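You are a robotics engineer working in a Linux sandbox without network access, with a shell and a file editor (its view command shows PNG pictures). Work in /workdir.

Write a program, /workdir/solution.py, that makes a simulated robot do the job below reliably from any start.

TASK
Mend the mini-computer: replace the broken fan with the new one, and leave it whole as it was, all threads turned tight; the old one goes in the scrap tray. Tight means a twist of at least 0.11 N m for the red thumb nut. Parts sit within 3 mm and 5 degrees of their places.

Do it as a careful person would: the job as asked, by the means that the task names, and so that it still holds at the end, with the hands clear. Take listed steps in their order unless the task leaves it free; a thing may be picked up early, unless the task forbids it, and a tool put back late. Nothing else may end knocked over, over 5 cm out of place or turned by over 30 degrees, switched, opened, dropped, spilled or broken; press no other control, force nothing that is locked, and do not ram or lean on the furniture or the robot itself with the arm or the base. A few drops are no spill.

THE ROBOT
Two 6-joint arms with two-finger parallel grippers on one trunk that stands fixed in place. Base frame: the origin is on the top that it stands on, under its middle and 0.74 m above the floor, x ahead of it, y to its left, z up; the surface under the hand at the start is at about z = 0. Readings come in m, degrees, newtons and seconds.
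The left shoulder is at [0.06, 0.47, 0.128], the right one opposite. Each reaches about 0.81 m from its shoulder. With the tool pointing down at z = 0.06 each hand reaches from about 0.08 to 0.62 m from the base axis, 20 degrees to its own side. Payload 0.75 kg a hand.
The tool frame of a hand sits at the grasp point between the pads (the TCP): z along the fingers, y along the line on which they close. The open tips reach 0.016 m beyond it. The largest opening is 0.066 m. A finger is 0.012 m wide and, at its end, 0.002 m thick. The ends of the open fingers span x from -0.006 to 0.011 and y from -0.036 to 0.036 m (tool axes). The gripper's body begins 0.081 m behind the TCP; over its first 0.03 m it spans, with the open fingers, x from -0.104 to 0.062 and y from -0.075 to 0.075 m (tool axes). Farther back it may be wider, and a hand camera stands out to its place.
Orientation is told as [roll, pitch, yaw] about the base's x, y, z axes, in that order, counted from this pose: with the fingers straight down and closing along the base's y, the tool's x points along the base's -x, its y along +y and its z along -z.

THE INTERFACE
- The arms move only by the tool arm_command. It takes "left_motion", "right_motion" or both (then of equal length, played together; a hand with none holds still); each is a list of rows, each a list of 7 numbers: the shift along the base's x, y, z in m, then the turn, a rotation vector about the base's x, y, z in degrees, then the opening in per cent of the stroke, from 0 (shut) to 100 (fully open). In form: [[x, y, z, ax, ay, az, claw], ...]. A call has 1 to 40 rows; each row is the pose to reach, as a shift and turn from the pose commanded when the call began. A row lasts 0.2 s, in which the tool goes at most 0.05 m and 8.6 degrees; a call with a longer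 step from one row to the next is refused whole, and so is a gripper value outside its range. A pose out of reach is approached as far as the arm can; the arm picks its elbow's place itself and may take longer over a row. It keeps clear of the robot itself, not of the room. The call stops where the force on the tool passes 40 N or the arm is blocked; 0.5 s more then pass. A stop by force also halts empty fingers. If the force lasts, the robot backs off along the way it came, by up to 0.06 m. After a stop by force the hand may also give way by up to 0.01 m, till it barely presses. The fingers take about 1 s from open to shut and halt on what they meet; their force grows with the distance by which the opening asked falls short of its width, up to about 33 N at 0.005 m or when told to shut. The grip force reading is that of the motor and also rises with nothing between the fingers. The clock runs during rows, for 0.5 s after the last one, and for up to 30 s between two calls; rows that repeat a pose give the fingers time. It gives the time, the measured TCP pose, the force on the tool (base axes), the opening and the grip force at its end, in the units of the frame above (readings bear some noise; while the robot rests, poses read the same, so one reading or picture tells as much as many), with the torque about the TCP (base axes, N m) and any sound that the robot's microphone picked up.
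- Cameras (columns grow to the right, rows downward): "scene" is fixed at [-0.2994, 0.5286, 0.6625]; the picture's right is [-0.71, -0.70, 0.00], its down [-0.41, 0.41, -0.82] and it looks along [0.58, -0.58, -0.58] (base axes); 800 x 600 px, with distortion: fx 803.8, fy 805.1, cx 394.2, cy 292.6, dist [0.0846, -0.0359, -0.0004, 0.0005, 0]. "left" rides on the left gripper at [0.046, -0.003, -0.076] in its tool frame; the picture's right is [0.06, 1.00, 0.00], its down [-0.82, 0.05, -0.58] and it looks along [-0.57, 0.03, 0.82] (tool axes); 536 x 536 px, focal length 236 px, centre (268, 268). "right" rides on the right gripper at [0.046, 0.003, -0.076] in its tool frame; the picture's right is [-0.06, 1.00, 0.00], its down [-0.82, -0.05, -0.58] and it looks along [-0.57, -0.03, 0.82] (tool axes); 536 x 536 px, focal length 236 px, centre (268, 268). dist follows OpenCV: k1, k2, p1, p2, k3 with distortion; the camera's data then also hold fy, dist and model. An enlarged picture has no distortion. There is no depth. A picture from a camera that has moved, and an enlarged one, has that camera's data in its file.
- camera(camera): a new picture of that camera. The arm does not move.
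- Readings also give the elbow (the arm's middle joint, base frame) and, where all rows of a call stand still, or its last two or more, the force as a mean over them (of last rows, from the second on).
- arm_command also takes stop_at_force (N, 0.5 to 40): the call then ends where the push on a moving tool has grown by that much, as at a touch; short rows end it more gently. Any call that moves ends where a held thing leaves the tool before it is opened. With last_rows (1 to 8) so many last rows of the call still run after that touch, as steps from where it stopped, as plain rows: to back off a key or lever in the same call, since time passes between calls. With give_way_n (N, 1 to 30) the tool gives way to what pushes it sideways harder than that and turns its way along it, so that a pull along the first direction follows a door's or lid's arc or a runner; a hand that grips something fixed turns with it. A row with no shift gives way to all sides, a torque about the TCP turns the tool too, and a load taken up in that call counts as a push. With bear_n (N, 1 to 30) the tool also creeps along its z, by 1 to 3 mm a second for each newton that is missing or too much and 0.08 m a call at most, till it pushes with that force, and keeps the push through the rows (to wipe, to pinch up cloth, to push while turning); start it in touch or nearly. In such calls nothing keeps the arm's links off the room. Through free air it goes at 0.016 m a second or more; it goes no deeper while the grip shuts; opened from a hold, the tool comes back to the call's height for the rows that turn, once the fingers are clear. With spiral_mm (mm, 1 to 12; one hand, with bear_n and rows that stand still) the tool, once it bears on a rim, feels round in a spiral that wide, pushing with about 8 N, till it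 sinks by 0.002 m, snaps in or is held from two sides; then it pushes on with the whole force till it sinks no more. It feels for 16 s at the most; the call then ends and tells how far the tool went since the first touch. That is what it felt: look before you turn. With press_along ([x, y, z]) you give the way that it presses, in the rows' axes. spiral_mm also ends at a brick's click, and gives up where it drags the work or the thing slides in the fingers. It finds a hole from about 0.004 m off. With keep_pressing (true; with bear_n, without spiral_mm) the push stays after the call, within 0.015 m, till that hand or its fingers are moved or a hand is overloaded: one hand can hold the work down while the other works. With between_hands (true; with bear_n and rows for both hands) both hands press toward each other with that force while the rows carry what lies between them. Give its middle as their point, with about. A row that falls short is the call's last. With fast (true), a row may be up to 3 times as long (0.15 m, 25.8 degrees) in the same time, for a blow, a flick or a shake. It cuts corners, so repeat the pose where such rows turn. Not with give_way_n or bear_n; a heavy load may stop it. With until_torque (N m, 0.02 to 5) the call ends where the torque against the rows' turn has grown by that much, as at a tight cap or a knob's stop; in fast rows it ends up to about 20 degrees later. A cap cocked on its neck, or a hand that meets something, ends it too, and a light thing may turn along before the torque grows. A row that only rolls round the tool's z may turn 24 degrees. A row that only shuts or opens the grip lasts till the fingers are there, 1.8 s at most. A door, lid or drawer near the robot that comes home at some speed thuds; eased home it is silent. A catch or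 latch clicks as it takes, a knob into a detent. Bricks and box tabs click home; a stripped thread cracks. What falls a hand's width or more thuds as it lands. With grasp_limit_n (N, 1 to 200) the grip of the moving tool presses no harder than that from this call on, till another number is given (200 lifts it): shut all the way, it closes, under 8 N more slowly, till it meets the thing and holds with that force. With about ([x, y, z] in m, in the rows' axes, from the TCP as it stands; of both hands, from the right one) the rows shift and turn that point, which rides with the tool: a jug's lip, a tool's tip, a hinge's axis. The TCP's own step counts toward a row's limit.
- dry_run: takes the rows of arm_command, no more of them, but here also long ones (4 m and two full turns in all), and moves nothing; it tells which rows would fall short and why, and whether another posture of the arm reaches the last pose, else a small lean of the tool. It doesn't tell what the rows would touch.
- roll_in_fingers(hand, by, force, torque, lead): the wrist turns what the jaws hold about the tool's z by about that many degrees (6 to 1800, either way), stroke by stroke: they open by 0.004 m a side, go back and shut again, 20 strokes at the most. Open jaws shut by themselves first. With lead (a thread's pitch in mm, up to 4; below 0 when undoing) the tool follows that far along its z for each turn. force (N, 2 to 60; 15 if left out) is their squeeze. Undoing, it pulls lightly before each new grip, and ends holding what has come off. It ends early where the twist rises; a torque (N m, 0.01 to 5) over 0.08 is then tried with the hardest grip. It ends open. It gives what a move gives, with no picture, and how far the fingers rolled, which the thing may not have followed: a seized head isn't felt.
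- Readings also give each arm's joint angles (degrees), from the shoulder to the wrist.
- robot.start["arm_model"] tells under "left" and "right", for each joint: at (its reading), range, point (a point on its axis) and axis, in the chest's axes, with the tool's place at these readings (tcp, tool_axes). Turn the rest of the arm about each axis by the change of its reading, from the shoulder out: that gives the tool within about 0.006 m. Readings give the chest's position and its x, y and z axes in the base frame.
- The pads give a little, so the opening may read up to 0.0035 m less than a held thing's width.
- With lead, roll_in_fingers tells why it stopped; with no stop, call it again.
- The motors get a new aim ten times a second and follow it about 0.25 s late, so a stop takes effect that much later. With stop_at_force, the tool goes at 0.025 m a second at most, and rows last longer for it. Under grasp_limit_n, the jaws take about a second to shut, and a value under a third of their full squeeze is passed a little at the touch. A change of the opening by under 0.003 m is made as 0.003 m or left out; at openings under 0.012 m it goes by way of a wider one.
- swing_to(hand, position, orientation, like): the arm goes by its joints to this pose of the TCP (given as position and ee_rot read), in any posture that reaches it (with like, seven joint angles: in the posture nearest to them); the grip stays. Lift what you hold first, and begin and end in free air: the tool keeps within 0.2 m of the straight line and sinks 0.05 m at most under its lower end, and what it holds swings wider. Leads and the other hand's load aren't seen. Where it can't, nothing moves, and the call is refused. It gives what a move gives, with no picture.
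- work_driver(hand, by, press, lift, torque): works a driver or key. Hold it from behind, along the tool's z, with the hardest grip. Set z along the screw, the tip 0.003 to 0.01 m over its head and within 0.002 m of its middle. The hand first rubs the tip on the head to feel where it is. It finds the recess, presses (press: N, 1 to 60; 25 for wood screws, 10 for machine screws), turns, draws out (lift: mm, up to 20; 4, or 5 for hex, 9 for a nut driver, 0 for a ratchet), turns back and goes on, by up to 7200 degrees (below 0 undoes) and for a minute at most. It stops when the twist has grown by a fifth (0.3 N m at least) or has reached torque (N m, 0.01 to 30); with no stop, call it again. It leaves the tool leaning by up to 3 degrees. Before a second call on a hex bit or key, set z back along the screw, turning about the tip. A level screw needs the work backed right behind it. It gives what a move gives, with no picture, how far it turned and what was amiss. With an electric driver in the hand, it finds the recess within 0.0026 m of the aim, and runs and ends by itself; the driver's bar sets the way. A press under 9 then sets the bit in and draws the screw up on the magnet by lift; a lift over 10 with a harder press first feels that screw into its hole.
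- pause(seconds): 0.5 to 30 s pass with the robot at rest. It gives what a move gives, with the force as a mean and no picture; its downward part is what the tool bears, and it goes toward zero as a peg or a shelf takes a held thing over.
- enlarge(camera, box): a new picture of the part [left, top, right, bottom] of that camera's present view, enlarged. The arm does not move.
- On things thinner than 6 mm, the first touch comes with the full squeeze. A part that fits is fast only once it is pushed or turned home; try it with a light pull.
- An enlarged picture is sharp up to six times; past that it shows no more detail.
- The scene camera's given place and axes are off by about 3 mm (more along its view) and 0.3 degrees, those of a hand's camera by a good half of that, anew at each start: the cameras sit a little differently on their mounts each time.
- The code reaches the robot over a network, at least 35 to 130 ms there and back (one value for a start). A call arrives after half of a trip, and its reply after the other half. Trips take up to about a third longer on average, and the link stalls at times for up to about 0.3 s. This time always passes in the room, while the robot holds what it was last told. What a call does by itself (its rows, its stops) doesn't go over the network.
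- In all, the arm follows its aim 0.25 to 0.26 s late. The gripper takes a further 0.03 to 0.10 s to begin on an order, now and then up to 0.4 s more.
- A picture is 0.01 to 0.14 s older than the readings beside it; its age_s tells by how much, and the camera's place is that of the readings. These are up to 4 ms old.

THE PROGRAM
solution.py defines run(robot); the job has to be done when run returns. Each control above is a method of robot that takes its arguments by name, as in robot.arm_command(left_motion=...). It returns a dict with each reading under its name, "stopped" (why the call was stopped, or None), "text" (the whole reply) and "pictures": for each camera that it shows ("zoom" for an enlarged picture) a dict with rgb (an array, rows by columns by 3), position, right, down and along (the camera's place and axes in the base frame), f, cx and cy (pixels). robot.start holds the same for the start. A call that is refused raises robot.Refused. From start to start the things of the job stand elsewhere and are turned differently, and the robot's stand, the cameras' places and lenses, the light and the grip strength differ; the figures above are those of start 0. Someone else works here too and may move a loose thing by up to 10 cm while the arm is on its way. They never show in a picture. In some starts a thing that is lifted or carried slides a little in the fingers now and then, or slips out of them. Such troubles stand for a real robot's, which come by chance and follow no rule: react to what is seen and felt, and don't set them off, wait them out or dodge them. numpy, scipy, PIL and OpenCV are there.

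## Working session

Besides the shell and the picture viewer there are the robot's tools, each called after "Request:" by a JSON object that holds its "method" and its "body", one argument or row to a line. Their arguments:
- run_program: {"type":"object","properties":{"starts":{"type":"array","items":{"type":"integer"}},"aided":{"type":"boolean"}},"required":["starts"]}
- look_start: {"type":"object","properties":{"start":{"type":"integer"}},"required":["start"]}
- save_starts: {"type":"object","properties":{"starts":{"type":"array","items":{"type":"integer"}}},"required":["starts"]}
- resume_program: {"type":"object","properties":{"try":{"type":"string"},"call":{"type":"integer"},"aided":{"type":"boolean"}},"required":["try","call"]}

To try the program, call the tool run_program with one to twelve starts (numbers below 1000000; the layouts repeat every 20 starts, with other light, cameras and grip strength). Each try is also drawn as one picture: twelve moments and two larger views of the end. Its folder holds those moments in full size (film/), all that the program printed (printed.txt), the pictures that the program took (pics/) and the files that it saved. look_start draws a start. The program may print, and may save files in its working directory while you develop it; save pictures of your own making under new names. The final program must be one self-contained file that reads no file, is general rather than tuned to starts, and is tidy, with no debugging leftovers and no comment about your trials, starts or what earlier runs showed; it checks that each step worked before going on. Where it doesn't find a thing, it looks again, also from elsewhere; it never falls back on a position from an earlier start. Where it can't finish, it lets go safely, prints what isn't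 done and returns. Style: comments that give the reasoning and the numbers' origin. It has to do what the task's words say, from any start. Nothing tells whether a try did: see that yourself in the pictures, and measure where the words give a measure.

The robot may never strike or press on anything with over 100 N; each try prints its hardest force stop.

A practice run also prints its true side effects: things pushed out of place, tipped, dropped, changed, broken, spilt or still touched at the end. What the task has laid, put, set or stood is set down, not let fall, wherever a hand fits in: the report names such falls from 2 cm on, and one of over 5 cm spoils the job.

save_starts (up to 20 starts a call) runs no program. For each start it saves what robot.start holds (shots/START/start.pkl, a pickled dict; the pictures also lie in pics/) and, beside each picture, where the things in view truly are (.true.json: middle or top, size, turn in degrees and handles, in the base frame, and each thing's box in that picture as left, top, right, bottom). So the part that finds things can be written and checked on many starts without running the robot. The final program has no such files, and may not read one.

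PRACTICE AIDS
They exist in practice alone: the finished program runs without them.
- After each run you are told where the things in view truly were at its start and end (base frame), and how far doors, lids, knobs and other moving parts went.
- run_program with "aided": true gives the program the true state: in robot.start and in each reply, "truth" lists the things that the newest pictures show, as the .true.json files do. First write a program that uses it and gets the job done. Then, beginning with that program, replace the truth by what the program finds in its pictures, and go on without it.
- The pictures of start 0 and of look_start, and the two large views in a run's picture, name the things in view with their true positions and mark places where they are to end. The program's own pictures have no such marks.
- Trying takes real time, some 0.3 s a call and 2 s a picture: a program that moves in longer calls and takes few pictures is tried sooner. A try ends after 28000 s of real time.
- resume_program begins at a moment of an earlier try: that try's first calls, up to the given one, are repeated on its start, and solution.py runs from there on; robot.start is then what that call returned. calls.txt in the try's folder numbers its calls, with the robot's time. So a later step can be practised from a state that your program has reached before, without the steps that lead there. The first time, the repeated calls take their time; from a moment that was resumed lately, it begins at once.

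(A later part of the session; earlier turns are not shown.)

```bash
cd /workdir; ls; wc -l src/*; cat src/30_kin.py src/40_arm.py
```

```text
dev
pics
runs
shots
solution.py
src
start0
w
    92 src/10_geo.py
   368 src/20_vision.py
   188 src/25_shapes.py
    47 src/30_kin.py
   137 src/40_arm.py
   196 src/45_eye.py
   259 src/50_bench.py
   235 src/55_look.py
   279 src/60_handling.py
   279 src/70_job.py
  2080 total


# ---------------------------------------------------------------- the arms' kinematics

class Chain:
    """An arm's six joints (the model's third is fixed); angles in degrees."""

    def __init__(self, model, chest):
        self.used = [i for i, (low, high) in enumerate(model["range"]) if high > low]
        self.at, self.range = (np.array(model[k], float)[self.used] for k in ("at", "range"))
        # With the wrist straight, two joints line up and would spin for the smallest move.
        self.range[4, 0] = 15
        self.axis = np.array(model["axis"], float)[self.used]
        self.axis /= norm(self.axis, axis=1, keepdims=True)
        self.point = np.array(model["point"])[self.used] + chest
        self.tool = from_axes(model["tool_axes"], np.array(model["tcp"]) + chest)

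    def frames(self, q):
        """The tool's pose, and each joint's axis and a point on it."""
        T, axes, points = np.eye(4), [], []
        turns = Rotation.from_rotvec(self.axis * (q - self.at)[:, None], degrees=True).as_matrix()
        for R, axis, point in zip(turns, self.axis, self.point):
            axes.append(T[:3, :3] @ axis)
            points.append(apply(T, point))
            step = np.eye(4)
            step[:3, :3], step[:3, 3] = R, point - R @ point
            T = T @ step
        return T @ self.tool, np.array(axes), np.array(points)

    def forward(self, q):
        return self.frames(q)[0]

    def jacobian(self, q):
        """The tool's shift (m) and turn (degrees) for one degree of each joint."""
        T, axes, points = self.frames(q)
        return np.vstack([np.radians(np.cross(axes, T[:3, 3] - points)).T, axes.T])

    def inverse(self, T, q):
        """The angles nearest to q that give pose T, or None. The roll may lie outside its range."""
        for _ in range(60):
            step = gap(self.forward(q), T)
            if norm(step[:3]) < 1e-6 and norm(step[3:]) < 1e-3:
                return q
            step = np.linalg.lstsq(self.jacobian(q), step, rcond=1e-9)[0]
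            q = q + step * min(1, 20 / abs(step).max())
            q = np.r_[np.clip(q[:5], *self.range[:5].T), wrap(q[5])]
        return None


# ---------------------------------------------------------------- moving an arm

class Mishap(Exception):
    """A step didn't work, but may be tried again."""


class Link:
    """The robot with its latest readings and the sounds so far."""

    def __init__(self, robot):
        self.robot, self.reading, self.heard = robot, dict(robot.start), ""

    def call(self, control, **arguments):
        reply = getattr(self.robot, control)(**arguments)
        self.reading.update(reply)
        self.heard += str(reply.get("heard") or "")
        return reply


# How far each joint trails its aim through friction, in degrees; refined while the arm moves.
FRICTION = np.array([0.15, 0.8, 0.4, 0.17, 0.17, 0.15])
# Any move also ends about 0.5 mm and 0.15 degrees off by chance; this is as much for each joint.
SCATTER = np.array([0.1, 0.14, 0.2, 0.16, 0.2, 0.15])


class Mover:
    """Brings an arm's read pose to where it is wanted.

    A joint comes to rest short of its aim by its sag under gravity plus its friction against the
    way it came. Both are estimated after each free move, and the next aim leads by as much."""

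    def __init__(self, link, side):
        self.link, self.side = link, side
        self.chain = Chain(link.reading["arm_model"][side], np.array(link.reading["chest position"]))
        self.lag = np.c_[np.zeros(6), FRICTION]
        self.lag_spread = np.array([np.diag([1.0, (0.3 * f) ** 2]) for f in FRICTION])
        self.command = pose(self.value("position")) @ FINGERS_DOWN
        self.command_known = False
        self.opening = STROKE

    def value(self, name):
        return self.link.reading[f"{self.side}_{name}"]

    @property
    def read(self):
        T = pose(self.value("position"))
        T[:3, :3] = Rotation.from_euler("xyz", self.value("ee_rot"), degrees=True).as_matrix()
        return T @ FINGERS_DOWN

    @property
    def joints(self):
        told = np.array(self.value("joint angles"), float)[self.chain.used]
        exact = self.chain.inverse(self.read, told)
        return told if exact is None else exact

    def send(self, poses, **options):
        """Command these poses, one to a row, in as few calls as may be. Gives the last reply."""
        while True:
            # A rotation vector from the call's first pose is only unique below half a turn.
            rows = []
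            for T in poses[:40]:
                step = gap(self.command, T)
                if norm(step[3:]) > 165:
                    break
                rows.append([*step.tolist(), float(100 * self.opening / STROKE)])
            reply = self.link.call("arm_command", **{f"{self.side}_motion": rows}, **options)
            if reply["stopped"]:
                self.command = self.chain.forward(self.joints + self.lag[:, 0])
                self.command_known = False
                self.lag_spread[:, 0, 0] += 0.3
                return reply
            self.command, poses = poses[len(rows) - 1], poses[len(rows):]
            if not poses:
                return reply

    def drive(self, q, step=0.03, free=True, sink=0.0, **options):
        """Move the joints evenly to q, with the tool going about step (m) in a row. Unless it is
        free, it may touch something. sink lowers the aim."""
        start = self.joints
        way = np.sign(q - start) * (abs(q - start) > 0.3 * SCATTER)
        lead = self.lag[:, 0] + way * self.lag[:, 1]
        length = norm(gap(self.chain.forward(start), self.chain.forward(q))[:3])
        poses = [self.command]
        for share in np.linspace(0, 1, 2 + int(max(length / step, abs(q - start).max() / 7)))[1:]:
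            last = poses[-1]
            leg = gap(last, raised(self.chain.forward(start + share * (q - start) + lead), -sink))
            rows = 1 + int(max(norm(leg[:3]) / 0.048, norm(leg[3:]) / 8.4))
            poses += [moved(last, leg * (k + 1) / rows) for k in range(rows)]
        reply = self.send(poses[1:], **options)
        if free and not reply["stopped"]:
            self.learn(start, way, q + lead)
        return reply

    def learn(self, start, way, aim):
        """One Kalman step on each joint's sag and friction."""
        now = self.joints
        travel = abs(now - start)
        for j in range(6):
            came = way[j] or np.sign(now[j] - start[j]) * (travel[j] > 0.15)
            # The load on the joints changes with the whole posture.
            drift = min(1.0, 0.03 + 0.025 * travel[1:5].max() + 0.002 * travel[5]) * FRICTION[j]
            self.lag_spread[j] += np.diag([drift + 0.01, 0.2 * drift]) ** 2
            if came:
                h, P = np.array([1.0, came]), self.lag_spread[j]
                gain = P @ h / (h @ P @ h + SCATTER[j] ** 2)
                self.lag[j] += gain * (aim[j] - now[j] - h @ self.lag[j])
                self.lag_spread[j] = P - np.outer(gain, h @ P)
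        self.lag[:, 1] = np.clip(self.lag[:, 1], 0.6 * FRICTION, 1.6 * FRICTION)

    def get_in_step(self):
        """After a stop the commanded pose is only roughly known; a swing on the spot sets it."""
        if not self.command_known:
            T = self.chain.forward(self.joints + self.lag[:, 0])
            angles = Rotation.from_matrix((T @ FINGERS_DOWN)[:3, :3]).as_euler("xyz", degrees=True)
            try:
                self.link.call("swing_to", hand=self.side, position=T[:3, 3].tolist(),
                               orientation=angles.tolist(), like=list(self.value("joint angles")))
            except self.link.robot.Refused:
                return
            self.command, self.command_known = T, True
            self.lag_spread[:, 0, 0] += 0.3

    def relax(self, sink=0.0):
        """Aim each joint at where it is, so that none is on the point of slipping."""
        return self.drive(self.joints, free=False, sink=sink)

    def roll(self, angle, pace=23.0, **options):
        """Turn the last joint alone, anticlockwise as seen from above."""
        rows = 1 + int(abs(angle) / pace)
        return self.send([self.command @ spun(-angle * (k + 1) / rows) for k in range(rows)], **options)

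    def set_fingers(self, opening, **options):
        self.opening = min(opening, STROKE)
        self.send([self.command], **options)
        return self.value("grip_width")
```

```bash
cd /workdir; cat src/45_eye.py src/50_bench.py
```

```text
# The part of a hand camera's picture that holds the finger tips and what lies between them.
CLOSE_UP = [118, 30, 418, 330]
# The wrist is 0.2 m behind the TCP, and the arm is straight when it is 0.605 m from the shoulder.
WRIST, STRETCH = 0.2, 0.598
# So this is how far out an arm can work on the case with its fingers straight down.
REACH = 0.57
# The roll joint ends at 175 degrees.
ROLL = 165


class ArmError:
    """What was measured at one place: the tool's true height and tilt (about and across the arm's
    line) less the read ones, with the doubt in both."""

    def __init__(self, place, value, height_doubt, tilt_doubt):
        self.place, self.value = place, value
        self.height_doubt, self.tilt_doubt = height_doubt, tilt_doubt

    def way_to(self, T):
        """How far the TCP and the wrist have to go from this place to T."""
        change = T - self.place
        return norm([apart(self.place, T), 0.5 * change[2, 3], WRIST * norm(change[:3, 2])])


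class Arm(Mover):
    """An arm that corrects its read pose by what its own camera sees.

    The tool truly lies some millimetres and degrees from where it is read, by an error that
    changes little within one work place. Its sideways part cancels, because each thing is seen by
    the hand that takes it. Its height and tilt are measured on things that rest level."""

    def __init__(self, link, side):
        super().__init__(link, side)
        self.shoulder = pose(self.chain.point[0] * [1, 1, 0])
        self.home = flat(0.30, 0.9 * self.shoulder[1, 3], 0.25, 0) @ FINGERS_DOWN
        # grip is the load's pose in the tool frame.
        self.load, self.grip, self.grip_seen = None, np.eye(4), False
        self.error = ArmError(self.read, np.zeros(3), 4 * MM, 2.5)
        self.errors = [self.error]
        # The camera sits a little differently on its mount each time; the fingers show how.
        picture = link.reading["pictures"][side]
        told_mount = inv(self.read) @ View.told_pose(picture)
        fingers = refine(View(picture, told_mount), finger_edges(self.value("grip_width")),
                         np.eye(4), 6 * MM, [2 * MM] * 3 + [0.2] * 3)
        self.mount = inv(fingers.pose) @ told_mount

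    def error_axes(self, T):
        """Turns an error's value into a step for moved."""
        out = (T[:3, 3] - self.shoulder[:3, 3]) * [1, 1, 0] / apart(T, self.shoulder)
        return np.array([[*UP, 0, 0, 0], [0, 0, 0, *out], [0, 0, 0, *np.cross(UP, out)]]).T

    def corrected(self, T, sign=1):
        return moved(T, sign * self.error_axes(T) @ self.error.value)

    @property
    def tool(self):
        return self.corrected(self.read)

    def recall_error(self, T):
        self.error = min(self.errors, key=lambda error: error.way_to(T))

    def reaches(self, T, margin=0.0):
        return 0.2 < apart(T, self.shoulder) < REACH - margin

    def within(self, T, reach):
        """T, drawn in toward the shoulder if it lies beyond this reach."""
        inward = (self.shoulder - T)[:3, 3] * [1, 1, 0]
        return pose(inward * max(1 - reach / norm(inward), 0)) @ T

    def stretch(self, T):
        return norm(drawn_back(self.corrected(T, -1), WRIST)[:3, 3] - self.chain.point[1])

    def solve(self, T):
        """The joint angles for tool pose T, or None."""
        if self.stretch(T) > STRETCH:
            return None
        return self.chain.inverse(self.corrected(T, -1), self.joints)

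    def solve_leaning(self, T):
        """As solve, with the fingers leaning by as much as the arm's reach or its wrist calls for."""
        for lean in sorted((*range(6), *range(6, 46, 3), *range(-45, 0, 5)), key=abs):
            q = self.solve(moved(T, -lean * self.error_axes(T)[:, 2]))
            if q is not None:
                # Near its end the roll joint falls short, rather than go round the other way.
                side = self.joints[5] if abs(self.joints[5]) > ROLL - 30 else q[5]
                return q if abs(q[5]) < ROLL + 6 else np.r_[q[:5], np.sign(side) * (ROLL + 6)]
        raise Mishap(f"a pose is out of the {self.side} arm's reach")

    def go(self, T, **options):
        return self.drive(self.solve_leaning(T), **options)

    def send(self, poses, **options):
        start = self.tool
        reply = super().send(poses, **options)
        if self.load and self.value("grip_width") < 0.6 * self.load.width:
            # The arm stops a quarter of a second late, so the part lies back along its way.
            part, self.load = self.load, None
            back = (start - self.tool)[:3, 3]
            back *= min(1, 0.045 / (norm(back) + MM))
            part.lay(levelled(pose(back) @ self.tool @ self.grip, 0))
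            raise Missing(part, "slipped out of the fingers")
        if reply["stopped"] and "until_torque" not in options:
            raise Mishap(f"the {self.side} arm was stopped ({reply['stopped']})")
        return reply

    def settle(self, T, tolerance, lever=0.03, height=MM):
        """Go to T, anew till nothing within lever of the TCP is off sideways by over tolerance.
        Each try comes from behind, so that the joints' friction acts the same way each time.
        It ends early if the tool presses on something."""
        idle = self.value("ft_force")[2]
        for _ in range(6):
            if self.value("ft_force")[2] > max(idle, 0) + 12:
                break
            miss = gap(np.eye(4), inv(T) @ self.tool)
            sideways = np.hypot(norm(miss[:2]), np.radians(miss[5]) * lever)
            if sideways < tolerance and abs(miss[2]) < height and norm(miss[3:]) < 1.2:
                break
            if miss[2] > -4 * MM:
                self.go(drawn_back(T, 6 * MM), step=0.01)
            self.go(T, step=0.01)

    def lower(self, T, above, below, up=UP):
        """Lower the tool in steps from above over T until it touches something, to below under T
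        at the most. Gives how far over T it stands.

        The arm gives 1 mm for 2 to 6 N, so a touch shows as a shortfall or as a growing force. In
        free air the force reading wanders by up to 4 N."""
        idle = None
        for height in np.arange(above, -below - 2.9 * MM, -3 * MM):
            self.go(pose(height * up) @ T, free=False)
            over, push = (self.tool - T)[:3, 3] @ up, self.value("ft_force") @ up
            idle = push if idle is None else idle
            if over - height > 3.5 * MM or push - idle > (4 if over - height > 1.5 * MM else 10):
                break
        return over

    def view(self, box=None):
        """A picture from where the hand is, with the fingers marked as hiding the room."""
        reply = (self.link.call("enlarge", camera=self.side, box=box) if box
                 else self.link.call("camera", camera=self.side))
        picture, = reply["pictures"].values()
        # The picture's own place is off by an error of its own, so the tool's pose is used instead.
        tool = self.tool
        view = View(picture, tool @ self.mount)
        # The pads sink into a load, which then hides them.
        for body in finger_bodies(self.load.width + MM if self.load else self.value("grip_width")):
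            view.hide(apply(tool, body))
        if self.load:
            self.inspect_load(view, tool)
        return view

    def hide_in(self, view):
        """Mark the arm, whose links are 50 mm thick, as hiding the room from the scene camera."""
        joints, cube = self.chain.frames(self.joints)[2], np.mgrid[-1:2:2, -1:2:2, -1:2:2].reshape(3, -1).T
        for a, b in zip(joints[1:], joints[2:]):
            view.hide(np.vstack([a + 0.025 * cube, b + 0.025 * cube]))
        view.hide(apply(self.tool, HAND_POINTS * [0.7, 0.7, 1]))

    def inspect_load(self, view, tool):
        """Measure how the load sits in the fingers, and mark it as hiding the room."""
        shape, fits = self.load.shape, []
        for slack in (1, 4, 10):
            doubt = [min(slack, 5) * MM] * 3 + [0.7 * slack] * 3
            fits.append(locate(view, shape, tool @ self.grip, np.array(doubt)))
            if fits[-1].match > shape.sure:
                break
        # A wider search has to do clearly better, since it has more to go wrong on.
        fit = fits[np.argmax([fit.match * 0.87 ** i for i, fit in enumerate(fits)])]
        self.grip_seen = fit.match > 0.65 * shape.sure
        if self.grip_seen:
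            self.grip = inv(tool) @ fit.pose
        view.hide(apply(tool @ self.grip, shape.body))

    def doubt(self, T, shift, turn):
        """The doubt in a thing at T as this hand sees it. The error changes by about 1 mm and
        0.3 degrees for each 50 mm that the hand has gone since it was measured."""
        way = self.error.way_to(self.read)
        tilt = np.hypot(self.error.tilt_doubt, 6 * way)
        height = norm([self.error.height_doubt, 0.02 * way, np.radians(tilt) * apart(T, self.read)])
        return np.array([shift, shift, height, tilt, tilt, turn])

    def level_by(self, view, fit, height, tilt=True):
        """Correct the arm's error and the view so that the fitted thing lies at its height and,
        with tilt, level. Gives the thing's pose."""
        tool, spread = view.pose @ inv(self.mount), np.sqrt(np.diag(fit.spread))
        step = np.r_[0, 0, 0, np.degrees(np.cross(fit.pose[:3, 2], UP)) * tilt]
        step[2] = height - (moved(tool, step) @ inv(tool) @ fit.pose)[2, 3]
        view.pose = moved(tool, step) @ self.mount
        tilt_doubt = max(*spread[3:5], 0.3) if tilt else self.doubt(tool, 0, 0)[3]
        height_doubt = max(spread[2], 0.5 * MM, np.radians(tilt_doubt) * apart(tool, fit.pose))
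        value = self.error.value + step @ self.error_axes(tool)
        self.error = ArmError(tool, value, height_doubt, tilt_doubt)
        self.errors = [e for e in self.errors if e.way_to(tool) > 0.04] + [self.error]
        return levelled(moved(tool, step) @ inv(tool) @ fit.pose, height)


# ---------------------------------------------------------------- the things

class Missing(Mishap):
    """A thing isn't where it was thought to be."""

    def __init__(self, thing, what="isn't where it was"):
        super().__init__(f"the {thing.name} {what}")
        thing.lost = True


class Thing:
    """A thing that lies on the bench, or on another thing with which it then moves. It is askew
    when it lies at a slant or on something where it doesn't belong."""

    def __init__(self, name, shape):
        self.name, self.shape = name, shape
        # Till it is found, it counts as lying off the bench.
        self.lay(pose((2, 0, 0)))
        self.lost, self.was_seen, self.searches = True, False, 0

    @property
    def pose(self):
        return self.on.pose @ self.local if self.on else self.local

    def lay(self, local, on=None, askew=False):
        self.local, self.on, self.askew = local, on, askew
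        self.lost, self.was_seen = False, True

    def seen_at(self, T):
        if self.on:
            self.on.seen_at(T @ inv(self.local))
        else:
            self.lay(T)

    def relief(self, points, margin):
        """Its height at these points, or 0 beside it. It is taken as wider by margin."""
        T, blocks = self.pose, self.shape.blocks
        if self.askew:
            cloud = apply(T, self.shape.cloud)
            low, high = cloud.min(0), cloud.max(0)
            T, blocks = pose((low + high) / 2 * [1, 1, 0]), np.array([[0, 0, *(high - low)[:2] / 2, high[2]]])
        off = abs(apply(inv(T), points)[..., None, :2] - blocks[:, :2])
        return ((off < blocks[:, 2:4] + margin).all(-1) * (T[2, 3] + blocks[:, 4])).max(-1)


class Part(Thing):
    """A thing that is taken. Sizes are given in mm.

    shapes tell how it looks: the first when it lies level, the others when it has fallen.
    holds give the width between the pads, the finger tips' height and how far off its middle it can
    be taken; the last is for when it lies upside down. entry is how far over its seat it first
    meets the case, and thread how far it is screwed down from that seat."""

    def __init__(self, name, shapes, holds, seat, entry, thread=0.0):
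        self.shapes, self.holds = shapes, np.array(holds) * MM
        super().__init__(name, shapes[0])
        self.seat, self.entry, self.thread = pose(np.array(seat) * MM), entry * MM, thread
        # Whether it was found to be snapped in or screwed tight.
        self.fast = False

    def lay(self, local, on=None, askew=False):
        super().lay(local, on, askew)
        self.flipped = tilt_of(local) > 120
        # A nut that stands upright looks the same wherever that is.
        self.shape = self.shapes[1 if askew and (self.shape.period or tilt_of(local) > 15) else 0]
        self.width, self.tips, self.play = self.holds[-1 if self.flipped else 0]

    @property
    def opening(self):
        """The fingers' opening on their way to it; there is less room round a fallen part."""
        return min(self.width + (12 if self.askew else 18) * MM, STROKE)

    def grasp(self, yaw, lean=0, aside=0):
        """The tool's pose in the part's frame, leaning about the line on which the fingers close.
        The pads' middle is 2.5 mm from the TCP, but a nut that is turned has to sit on the roll axis.
        Leaning fingers stay higher, to clear the ground, and reach past a nut's widest place."""
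        ahead = 2.5 * MM if self.shape.period or lean else 0.3 * MM
        sin = np.sin(np.radians(lean))
        past, rise = (0, 2.5 * MM) if self.shape.period else (3.5 * MM, 4 * MM)
        face = raised(UPSIDE_DOWN, self.shape.top) if self.flipped else np.eye(4)
        return (face @ flat(0, 0, self.tips + rise * abs(sin), yaw)
                @ pose((aside - past * sin, 0, 0), (0, lean, 0)) @ FINGERS_DOWN @ pose((-ahead, 0, -TIPS)))

    def grasps(self, square):
        """The grasps with their costs, the plainest first. The hand's camera looks along the
        fingers at 27 degrees, so it would lose sight of the part at a greater negative lean."""
        # With its corner toward the hand's camera, the lid leaves two sides of the case in view.
        yaws = np.arange(0, 360, 90 if self.shape.period else 45) + 45 * (self.shape is LID_SHAPE)
        leans = [0] if square else [0, 15, -15, 30, -30, 42, 55, 70, 85]
        asides = {0} if square else {0, self.play, -self.play}
        return sorted(((abs(lean) / 45 + abs(aside) / 0.02, self.grasp(yaw, lean, aside))
                       for yaw in yaws for lean in leans for aside in asides), key=lambda pair: pair[0])


# ---------------------------------------------------------------- the bench, and getting about on it

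# The bench top in front of the robot, as a grid of cells.
CELL = 5 * MM
CELLS = np.mgrid[-20:150, -125:126, 0:1][..., 0].transpose(1, 2, 0) * CELL
# An awkwardness that rules a pose out.
IMPOSSIBLE = 15
# With the TCP this high, the hand clears all that stands within its reach.
CRUISE = 0.19


def at_cells(grid, points):
    i = np.round((points[..., :2] - CELLS[0, 0, :2]) / CELL).astype(int)
    return grid[np.clip(i[..., 0], 0, grid.shape[0] - 1), np.clip(i[..., 1], 0, grid.shape[1] - 1)]


def depth_in(area):
    """How far each cell lies inside an area of cells; it is negative outside."""
    inside, outside = (cv2.distanceTransform(np.uint8(cells), cv2.DIST_L2, 5) for cells in (area, ~area))
    return (inside - outside) * CELL


def cells_from(arm, offset=0):
    return norm(CELLS + offset - arm.shoulder[:3, 3], axis=-1)


class Bench:
    """Where the things are, where there is room, and how a hand gets from place to place."""

    def __init__(self, robot):
        self.link = Link(robot)
        self.arms = [Arm(self.link, side) for side in ("left", "right")]
        self.case, self.tray = Thing("case", CASE_SHAPE), Thing("scrap tray", TRAY_SHAPE)
        # The lid is taken by the round boss in its middle, and the duct by the ring on its square foot.
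        self.lid = Part("lid", [LID_SHAPE] * 2, [(56, 6.5, 0)], (0, 0, 42), 11)
        self.duct = Part("air duct", [DUCT_SHAPE, FALLEN_DUCT_SHAPE], [(47.4, 8, 0), (55, 7, 12)], (0, 0, 32), 4)
        # The finger tips stay 7 mm up a fan, since its seat in the case has a rim.
        fan = [(50, 7, 12), (50, 5, 12)], (0, 0, 24), 3.5
        self.old_fan = Part("broken fan", OLD_FAN_SHAPES, *fan)
        self.new_fan = Part("new fan", NEW_FAN_SHAPES, *fan)
        # A nut's seat is where it rests loose on its thread's start.
        self.nuts = [Part("thumb nut", [NUT_SHAPE, *FALLEN_NUT_SHAPES], [(17.5, 2.5, 0)],
                          (*stud, 50), 3, THREAD) for stud in STUDS]
        for part in (self.lid, self.duct, self.old_fan):
            part.lay(part.seat, self.case)
        for nut in self.nuts:
            nut.lay(raised(nut.seat, -THREAD), self.case)
        self.things = [self.case, self.tray, self.lid, self.duct, self.old_fan, self.new_fan, *self.nuts]
        # The cells that were bare at the last survey, and those that were ever seen bare.
        self.bare, self.ever_bare = np.zeros((2, *CELLS.shape[:2]), bool)
        # How deep each cell lies within what is neither bare nor part of the job.
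        self.strange = np.ones(CELLS.shape[:2])

    def ground(self, points, margin, but=None):
        """The height of the known things at these points, without one and what lies on it."""
        loads = [arm.load for arm in self.arms]
        return np.max([thing.relief(points, margin) for thing in self.things
                       if thing not in loads and not (but and but in (thing, thing.on))], axis=0)

    def clutter(self, points):
        """The height that other things may have at these points. Only their footprint is known, so
        they are taken to rise steeply from 25 mm outside it to the height of a standing leaflet."""
        return np.clip(2.5 * (at_cells(self.strange, points) + 0.025), 0, 0.27)

    def spare_room(self, thing, yaw):
        """For each cell, the room that would be left round a thing put there at this yaw."""
        own_place = (thing.relief(CELLS, 0.025) > 0) & (self.ground(CELLS, 0.025, thing) == 0)
        # The trunk stands at the origin, and a hand needs room beside it.
        free = (self.bare | own_place) & (self.ground(CELLS, 0, thing) == 0) & (norm(CELLS, axis=-1) > 0.085)
        under = np.mgrid[-1:1:5j, -1:1:5j, 0:1].reshape(3, -1).T * thing.shape.body.max(0)
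        return at_cells(depth_in(free), CELLS[:, :, None] + apply(spun(yaw), under)).min(-1) - 0.012

    def spot(self, part, giver, taker):
        """A free place near a part, where giver can set it down and taker work on it, or None."""
        yaw, small = yaw_of(self.case.pose), part is not self.lid
        spare = self.spare_room(part, yaw)
        # The fingers stand out beyond a small part, by up to 28 mm.
        cost = (norm(CELLS - part.pose[:3, 3] * [1, 1, 0], axis=-1)
                - 3 * np.minimum(spare, 0.025 + 0.016 * small) - small * 20 * np.minimum(spare, 0.016))
        cost[spare <= 0] = np.inf
        # A hand that leans gets farther, but what is seated in the case has to be taken squarely.
        for arm, farthest in ((giver, REACH + 0.07 * (not part.on)), (taker, REACH - 0.01)):
            reach = cells_from(arm)
            cost += 2 * np.maximum(reach - 0.48, 0) + 20 * np.maximum(reach - REACH + 0.028, 0)
            cost[(reach < 0.24) | (reach > farthest)] = np.inf
        if giver is taker is self.arms[0]:
            # What both arms reach stays free for handing things over.
            cost += 2 * np.maximum(REACH + part.shape.radius + 0.03 - cells_from(self.arms[1]), 0)
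        return flat(*CELLS.reshape(-1, 3)[cost.argmin()], yaw) if cost.min() < np.inf else None

    def awkwardness(self, arm, T, part, limit=IMPOSSIBLE):
        """How much a tool pose, with the fingers open round a part, crowds the things about it and
        the arm's own limits. Up to about 1 it is comfortable; from limit on it isn't worked out."""
        fingers, hand = apply(T, finger_points(part.opening)), apply(T, HAND_POINTS)
        cost = ((tilt_of(T @ FINGERS_DOWN) / 45) ** 2 + (max(arm.stretch(T) - 0.572, 0) / 0.015) ** 2
                + max(0, *((self.clutter(at) - at[:, 2]).max() for at in (fingers, hand))) / 0.04
                + max(0.06 - norm(hand[:, :2], axis=1).min(), 0) / 0.01)
        if cost < limit:
            cost += max((self.ground(hand, 0.02, part) - hand[:, 2]).max() + 0.01, 0) / 0.003
        for margin, weight in ((0, 3), (2 * MM, 1.5), (5 * MM, 0.5)):
            if cost < limit:
                depth = (self.ground(fingers, margin, part) - fingers[:, 2]).max()
                cost += weight * np.clip(depth / (4 * MM), 0, 1.5)
        q = arm.solve(T) if cost < limit else None
        if q is None or abs(q[5]) > ROLL - 5:
            return np.inf
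        # A wrist that is nearly straight or turned over swings far for a small move of the tool.
        return cost + 0.3 * (q[5] / ROLL) ** 2 + (max(35 - q[4], 0) / 5 + max(abs(q[3]) - 100, 0) / 15) ** 2

    def in_sight(self, arm, T, part):
        """Whether a hand's camera sees a part's middle past the other things on its way to T."""
        line = np.linspace(apply(part.pose, part.shape.body.mean(0)), (drawn_back(T, 0.03) @ arm.mount)[:3, 3], 25)
        return (self.ground(line[2:], 2 * MM, part) < line[2:, 2]).all()

    def safe_height(self, arm, T):
        """How high the TCP has to go to T, so that the hand and its load pass 14 mm over all."""
        points = [finger_points(arm.value("grip_width")), HAND_POINTS]
        points = np.vstack(points + ([apply(arm.grip, arm.load.shape.cloud)] if arm.load else []))
        start, end, height = arm.joints, arm.solve_leaning(T), 0.0
        for q in np.linspace(start, end, 2 + int(apart(arm.tool, T) / 0.03 + abs(end - start).max() / 20)):
            tool = arm.corrected(arm.chain.forward(q))
            at = apply(tool, points)
            under = np.maximum(self.ground(at, 0.03), self.clutter(at))
            height = max(height, tool[2, 3] + (under - at[:, 2]).max())
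        return min(height + 0.014, CRUISE)

    def travel(self, arm, T):
        """Take the tool to T over the things on the way, but no higher than they call for."""
        here = arm.tool
        if apart(here, T) > 0.015 or norm(gap(here, T)[3:]) > 10:
            low = self.safe_height(arm, T)
            if here[2, 3] < low:
                arm.go(raised(here, low - here[2, 3]))
            arm.get_in_step()
            if max(here[2, 3], T[2, 3]) > CRUISE + 0.02:
                # The long way from or to home is kept high from end to end.
                end = arm.within(here if T is arm.home else T, 0.48)
                arm.go(raised(end, CRUISE - end[2, 3]))
            arm.recall_error(T)
            if T[2, 3] < low:
                arm.go(raised(T, low - T[2, 3]))
        arm.go(T)

    def go_home(self, arm):
        if norm(gap(arm.tool, arm.home)[:3]) > 0.03:
            self.travel(arm, arm.home)

    def clear_for(self, arm):
        """Only one arm works at a time; the other waits at home."""
        for other in self.arms:
            if other is not arm:
                self.go_home(other)

    def arm_for(self, *places):
        """The first arm that reaches all these places with its fingers straight down, or None."""
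        for margin in (0.025, 0):
            for arm in self.arms:
                if all(arm.reaches(T, margin) for T in places):
                    return arm
        return None

    def nearest_arm(self, T):
        return min(self.arms, key=lambda arm: apart(arm.shoulder, T))
```

```bash
cd /workdir; cat src/55_look.py
```

```text
# ---------------------------------------------------------------- finding the things

def bare_cells(view):
    """The cells that show as bare bench: the largest patch of the picture without any edge, and
    other large ones of its colour. What is seen at under 23 degrees is left out."""
    light = np.log(cv2.GaussianBlur(view.smooth, (0, 0), 1.2))
    steep = np.hypot(*(cv2.Sobel(light.mean(-1), -1, *d) / 8 for d in ((1, 0), (0, 1))))
    even = cv2.erode(np.uint8((steep < 0.016) & (view.hidden == 0)), np.ones((3, 3)))
    k, seen = view.index(view.project(CELLS))
    seen &= norm(CELLS - view.pose[:3, 3], axis=-1) < 2.6 * view.pose[2, 3]
    patch = cv2.connectedComponents(even, connectivity=4)[1].ravel()[k] * seen
    size = np.r_[0, np.bincount(patch.ravel())[1:]]
    colour = light.reshape(-1, 3)[k]
    off = colour - np.median(colour[patch == size.argmax()], axis=0)
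    as_light = abs(np.bincount(patch.ravel(), off.mean(-1).ravel())) < 0.2 * size
    return (as_light & (size > 200))[patch] & (np.ptp(off, axis=-1) < 0.12)


def box_round(view, point, radius):
    """The square of a picture that shows all within radius of a point."""
    half = min(radius / view.pixel_size(point), view.size[0] / 2)
    middle = np.clip(view.project(point), half, view.size - half)
    return [int(v) for v in (*(middle - half), *(middle + half))]


class Sight(Bench):
    """Finds the things, and keeps their poses up to date."""

    def landmark(self, thing):
        """The thing whose fit tells best where this one is."""
        if self.case in (thing, thing.on):
            return self.lid if self.lid.on else self.case
        return thing

    def without_twin(self, view, thing):
        """The view with what could be taken for a thing hidden: the other nut, or the lid for the case."""
        for nut in self.nuts:
            if thing in self.nuts and nut is not thing and not nut.lost:
                view.hide(apply(nut.pose, nut.shape.body * [1.3, 1.3, 1]))
        if thing is self.case and not self.lid.lost and self.lid.pose[2, 3] == 0:
            view.hide(apply(self.lid.pose, self.lid.shape.body * [1.1, 1.1, 1]))
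        return view

    def chart(self, *views):
        """Add these views to the map, and give the cells that they show bare. Gaps under 35 mm
        wide are the shadows and rims of known things."""
        bare = np.any([bare_cells(view) for view in views], axis=0)
        self.ever_bare |= bare
        unknown = np.uint8(~self.ever_bare & (self.ground(CELLS, 0.03) == 0))
        self.strange = depth_in(cv2.morphologyEx(unknown, cv2.MORPH_OPEN, np.ones((7, 7))) > 0)
        return bare

    def without_clutter(self, view, thing):
        """The view with all hidden that is far from bare bench, for the leaflet has pictures of the parts."""
        view = copy.copy(view)
        view.blurred = {}
        view.hidden = view.hidden | (at_cells(self.strange, view.bench_points()) > thing.shape.radius + 0.015)
        return self.without_twin(view, thing)

    def survey(self):
        """With both hands out of the way, map the bare bench and find what is lost."""
        for arm in self.arms:
            self.go_home(arm)
        scene = View(self.link.call("camera", camera="scene")["pictures"]["scene"])
        for arm in self.arms:
            arm.hide_in(scene)
        bare = self.chart(scene, *(arm.view() for arm in self.arms))
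        self.bare = cv2.morphologyEx(np.uint8(bare), cv2.MORPH_CLOSE, np.ones((3, 3))) > 0
        for thing in self.things:
            if thing.lost:
                thing.searches += 1
                if not (isinstance(thing, Part) and thing.was_seen and self.hunt(thing)):
                    self.find(thing, scene)
                self.chart(scene)

    def find(self, thing, scene):
        """Search all the work area for a thing that lies level: in the scene picture, then from
        the hands at several places. The scene picture, which may mislead, is left out every other time."""
        mark = self.landmark(thing)
        shape = {self.new_fan: FAR_NEW_FAN_SHAPE, self.old_fan: FAR_OLD_FAN_SHAPE, self.duct: DUCT_SHAPE,
                 **dict.fromkeys(self.nuts, FALLEN_NUT_SHAPES[0])}.get(mark, mark.shape)
        if mark is self.lid and all(nut.on for nut in self.nuts):
            shape = SHUT_SHAPE
        height = mark.pose[2, 3] if mark.on else 0
        # Once the case is known, its two diagonals mustn't be mixed up.
        turn = 12 if self.case in (mark, mark.on) and not all(nut.on for nut in self.nuts) else 90
        places = [None] * (thing.searches % 2) + [(0.25, 0.2), (0.38, 0.25), (0.2, 0.05), (0.36, 0.05),
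                                                  (0.2, -0.1), (0.36, -0.12), (0.25, 0.38)]
        for place in places:
            guess = flat(*(place or (0.28, 0.06)), height, yaw_of(mark.pose))
            view, doubt = scene, [0.12, 0.12, 3 * MM, 0.4, 0.4, turn]
            if place:
                arm = self.nearest_arm(guess)
                self.clear_for(arm)
                arm.set_fingers(STROKE)
                self.travel(arm, flat(*place, CRUISE, 0) @ FINGERS_DOWN)
                view, doubt = arm.view(), arm.doubt(guess, 0.06, turn)
                self.chart(view)
            fit = locate(self.without_clutter(view, thing), shape, guess, doubt)
            if fit.match > 0.9 * shape.sure and fit.shown > 0.6:
                mark.seen_at(levelled(fit.pose, height))
                return
        raise Missing(thing, "is nowhere to be seen")

    def hunt(self, part):
        """Search for a part in any pose round where it fell or was last seen: from above, then
        from all sides. Gives whether it was found."""
        arm, (x, y) = self.nearest_arm(part.pose), part.pose[:2, 3]
        arm = self.arms[0] if self.arms[0].reaches(part.pose) else arm
        point, radius = np.array([x, y, 0.03]), 0.1 if part.searches % 3 else 0.16
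        self.clear_for(arm)
        arm.set_fingers(STROKE)
        # The camera looks under the gripper's body, so from the side that body is toward the part.
        above, aside = ([flat(x, y, 0.16, yaw + 50 * part.searches) @ FINGERS_DOWN @ pose((off, 0, 0))
                         for yaw in (0, 180, 90, 270)] for off in (0, 0.12))
        poses = [[arm.within(T, REACH - 0.035) for T in group] for group in (above, aside)]
        above, aside = ([T for T in group if self.awkwardness(arm, T, part) < 4] for group in poses)
        # From above, a nut looks the same on either end.
        above = above if part.shape.period or not aside else []
        # The views are kept in the case's frame, since the arm's sideways error differs between them.
        views, guesses, scores = [], [(part.shapes[1], part.seat)], [0]
        for T in above[:1] + aside + above[1:2]:
            self.travel(arm, T)
            view = arm.view()
            self.level(arm, view)
            self.chart(view)
            view = self.without_clutter(arm.view(box_round(view, point, radius + part.shape.radius / 2)), part)
            view.pose = inv(self.case.pose) @ view.pose
            views.append(view)
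            for shape in part.shapes[1:]:
                fit = locate_askew(view, shape, apply(inv(self.case.pose), point), radius)
                if fit.match > shape.least and -0.015 < apply(fit.pose, shape.body)[:, 2].min() < 0.065:
                    guesses.append((shape, fit.pose))
            scores, found = max((support(views, *guess) for guess in guesses), key=lambda pair: pair[0].sum())
            if len(views) > 1 and scores[1] > 1.1:
                break
        if np.mean(scores[:2]) < 0.9:
            return False
        self.note(part, max((self.case.pose @ found @ spun(yaw) for yaw in range(0, 360, part.shape.period or 360)),
                            key=lambda T: np.sum((T * part.pose)[:3, :3])))
        return True

    def nearest_seat(self, part, T):
        """The place on its thread that is nearest to a part at T, in the case's frame."""
        return raised(part.seat, np.clip(T[2, 3] - part.seat[2, 3], -part.thread, 0))

    def misfit(self, part, T):
        """How far a part at T is from its seat, in shares of the 3 mm and 5 degrees allowed."""
        miss = gap(self.case.pose @ self.nearest_seat(part, T), T)
        yaw = wrap(miss[5], part.shape.period) if part.shape.period else 0
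        return max(norm(miss[:2]) / (3 * MM), abs(miss[2]) / (3 * MM), tilt_of(T) / 5, abs(yaw) / 5)

    def note(self, part, T):
        """Take a part to lie at T: in its seat, scrapped, flat on the bench, or askew."""
        in_tray = inv(self.tray.pose) @ T
        if self.misfit(part, T) < 1:
            part.lay(self.nearest_seat(part, T), self.case)
        elif part is self.old_fan and (abs(apply(in_tray, part.shape.body)) < TRAY_SPACE).all():
            part.lay(in_tray, self.tray)
        elif tilt_of(T) < 7 and abs(T[2, 3]) < 8 * MM and not self.ground(T[:3, 3], 0, part):
            part.lay(levelled(T, 0))
        else:
            part.lay(T, askew=True)

    def level(self, arm, view):
        """Correct the arm's error by the case or the tray, if one of them is well in view."""
        for large in (self.landmark(self.case), self.tray):
            fit = locate(view, large.shape, large.pose, arm.doubt(large.pose, 8 * MM, 3))
            if fit.match > large.shape.least and fit.shown > 0.55:
                large.seen_at(arm.level_by(view, fit, large.pose[2, 3]))
                break

    def give_up_on(self, arm, thing):
        """A thing doesn't show in its place. Either it has left the case, or the case has moved."""
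        if thing.on is self.case and thing is not self.landmark(self.case):
            before = self.case.pose
            self.look(arm, self.case, 4 * MM)
            if apart(before, self.case.pose) < 8 * MM:
                thing.lay(thing.pose, askew=True)
                thing.fast = False
        raise Missing(thing.on or thing)

    def look(self, arm, thing, shift=2 * MM, mark=None):
        """Correct a thing's pose, and the arm's error, by a picture from where the hand is."""
        mark = mark or self.landmark(thing)
        shape = mark.shape
        # A small thing's own fit is too poor in tilt, so a large one nearby has to give it.
        small = shape.radius < 0.05
        if mark.askew or small and mark not in self.nuts and arm.doubt(mark.pose, 0, 0)[3] > 1:
            self.level(arm, arm.view())
        view = self.without_twin(arm.view(CLOSE_UP if mark in self.nuts else None), mark)
        if mark.askew:
            # A nut has only a few ways to rest, so its slant is known better than a picture tells it.
            slant = 1000 * shift if shape.period else 1.5
            fit = locate(view, shape, mark.pose, np.array([shift] * 3 + [slant, slant, 1000 * shift]))
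            if fit.match < shape.sure:
                # Its pose came from several pictures, so another one has to fit this one clearly better.
                other = max((locate_askew(view, fallen, mark.pose[:3, 3], 0.03) for fallen in mark.shapes[1:]),
                            key=Fit.worth)
                fit = other if other.worth() > 1.25 * fit.worth() and other.match > shape.least else fit
        else:
            steady = np.where(small, [1, 1, 1, 0.1, 0.1, 1], 1)
            fit = locate(view, shape, mark.pose, arm.doubt(mark.pose, shift, 2 + 300 * shift) * steady)
            if fit.match < shape.sure:
                # Someone may have moved it by up to 0.1 m.
                far = locate(view, shape, mark.pose, [0.04, 0.04, 4 * MM, 2.5, 2.5, 12] * steady)
                if far.shown > 0.3 and far.match > (shape.sure if far.shown > 0.55 else 0.93):
                    fit = far
        # Little shows of the case past the lid or from over a stud, and a fallen thing is partly in shade.
        poor = 0.75 if arm.load in (self.lid, *self.nuts) else 0.88 if mark.askew else 1
        if fit.match < shape.least * poor or fit.shown < 0.1:
            self.give_up_on(arm, mark)
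        if mark.askew:
            mark.lay(fit.pose, askew=True)
        else:
            mark.seen_at(arm.level_by(view, fit, mark.pose[2, 3], tilt=not small))
        return view

    def overlook(self, arm, T):
        """Take a hand, turned as in T, to where its camera sees the whole case, and look."""
        T = pose(self.case.pose[:3, 3] + 0.15 * UP - T[:3, 3]) @ T @ pose((-0.01, 0, 0))
        self.travel(arm, arm.within(T, REACH - 0.025))
        view = self.look(arm, self.case, 8 * MM)
        self.chart(view)
        return view

    def check_seat(self, part, view):
        """Make sure by this view that a part lies in its seat."""
        fit = locate(view, part.shape, part.pose, np.array([2 * MM, 2 * MM, 2 * MM, 2, 2, 3]))
        if fit.match < part.shape.least or self.misfit(part, fit.pose) > 1:
            part.lay(fit.pose, askew=True)
            part.fast = False
            raise Missing(part, "doesn't lie in its place")
```

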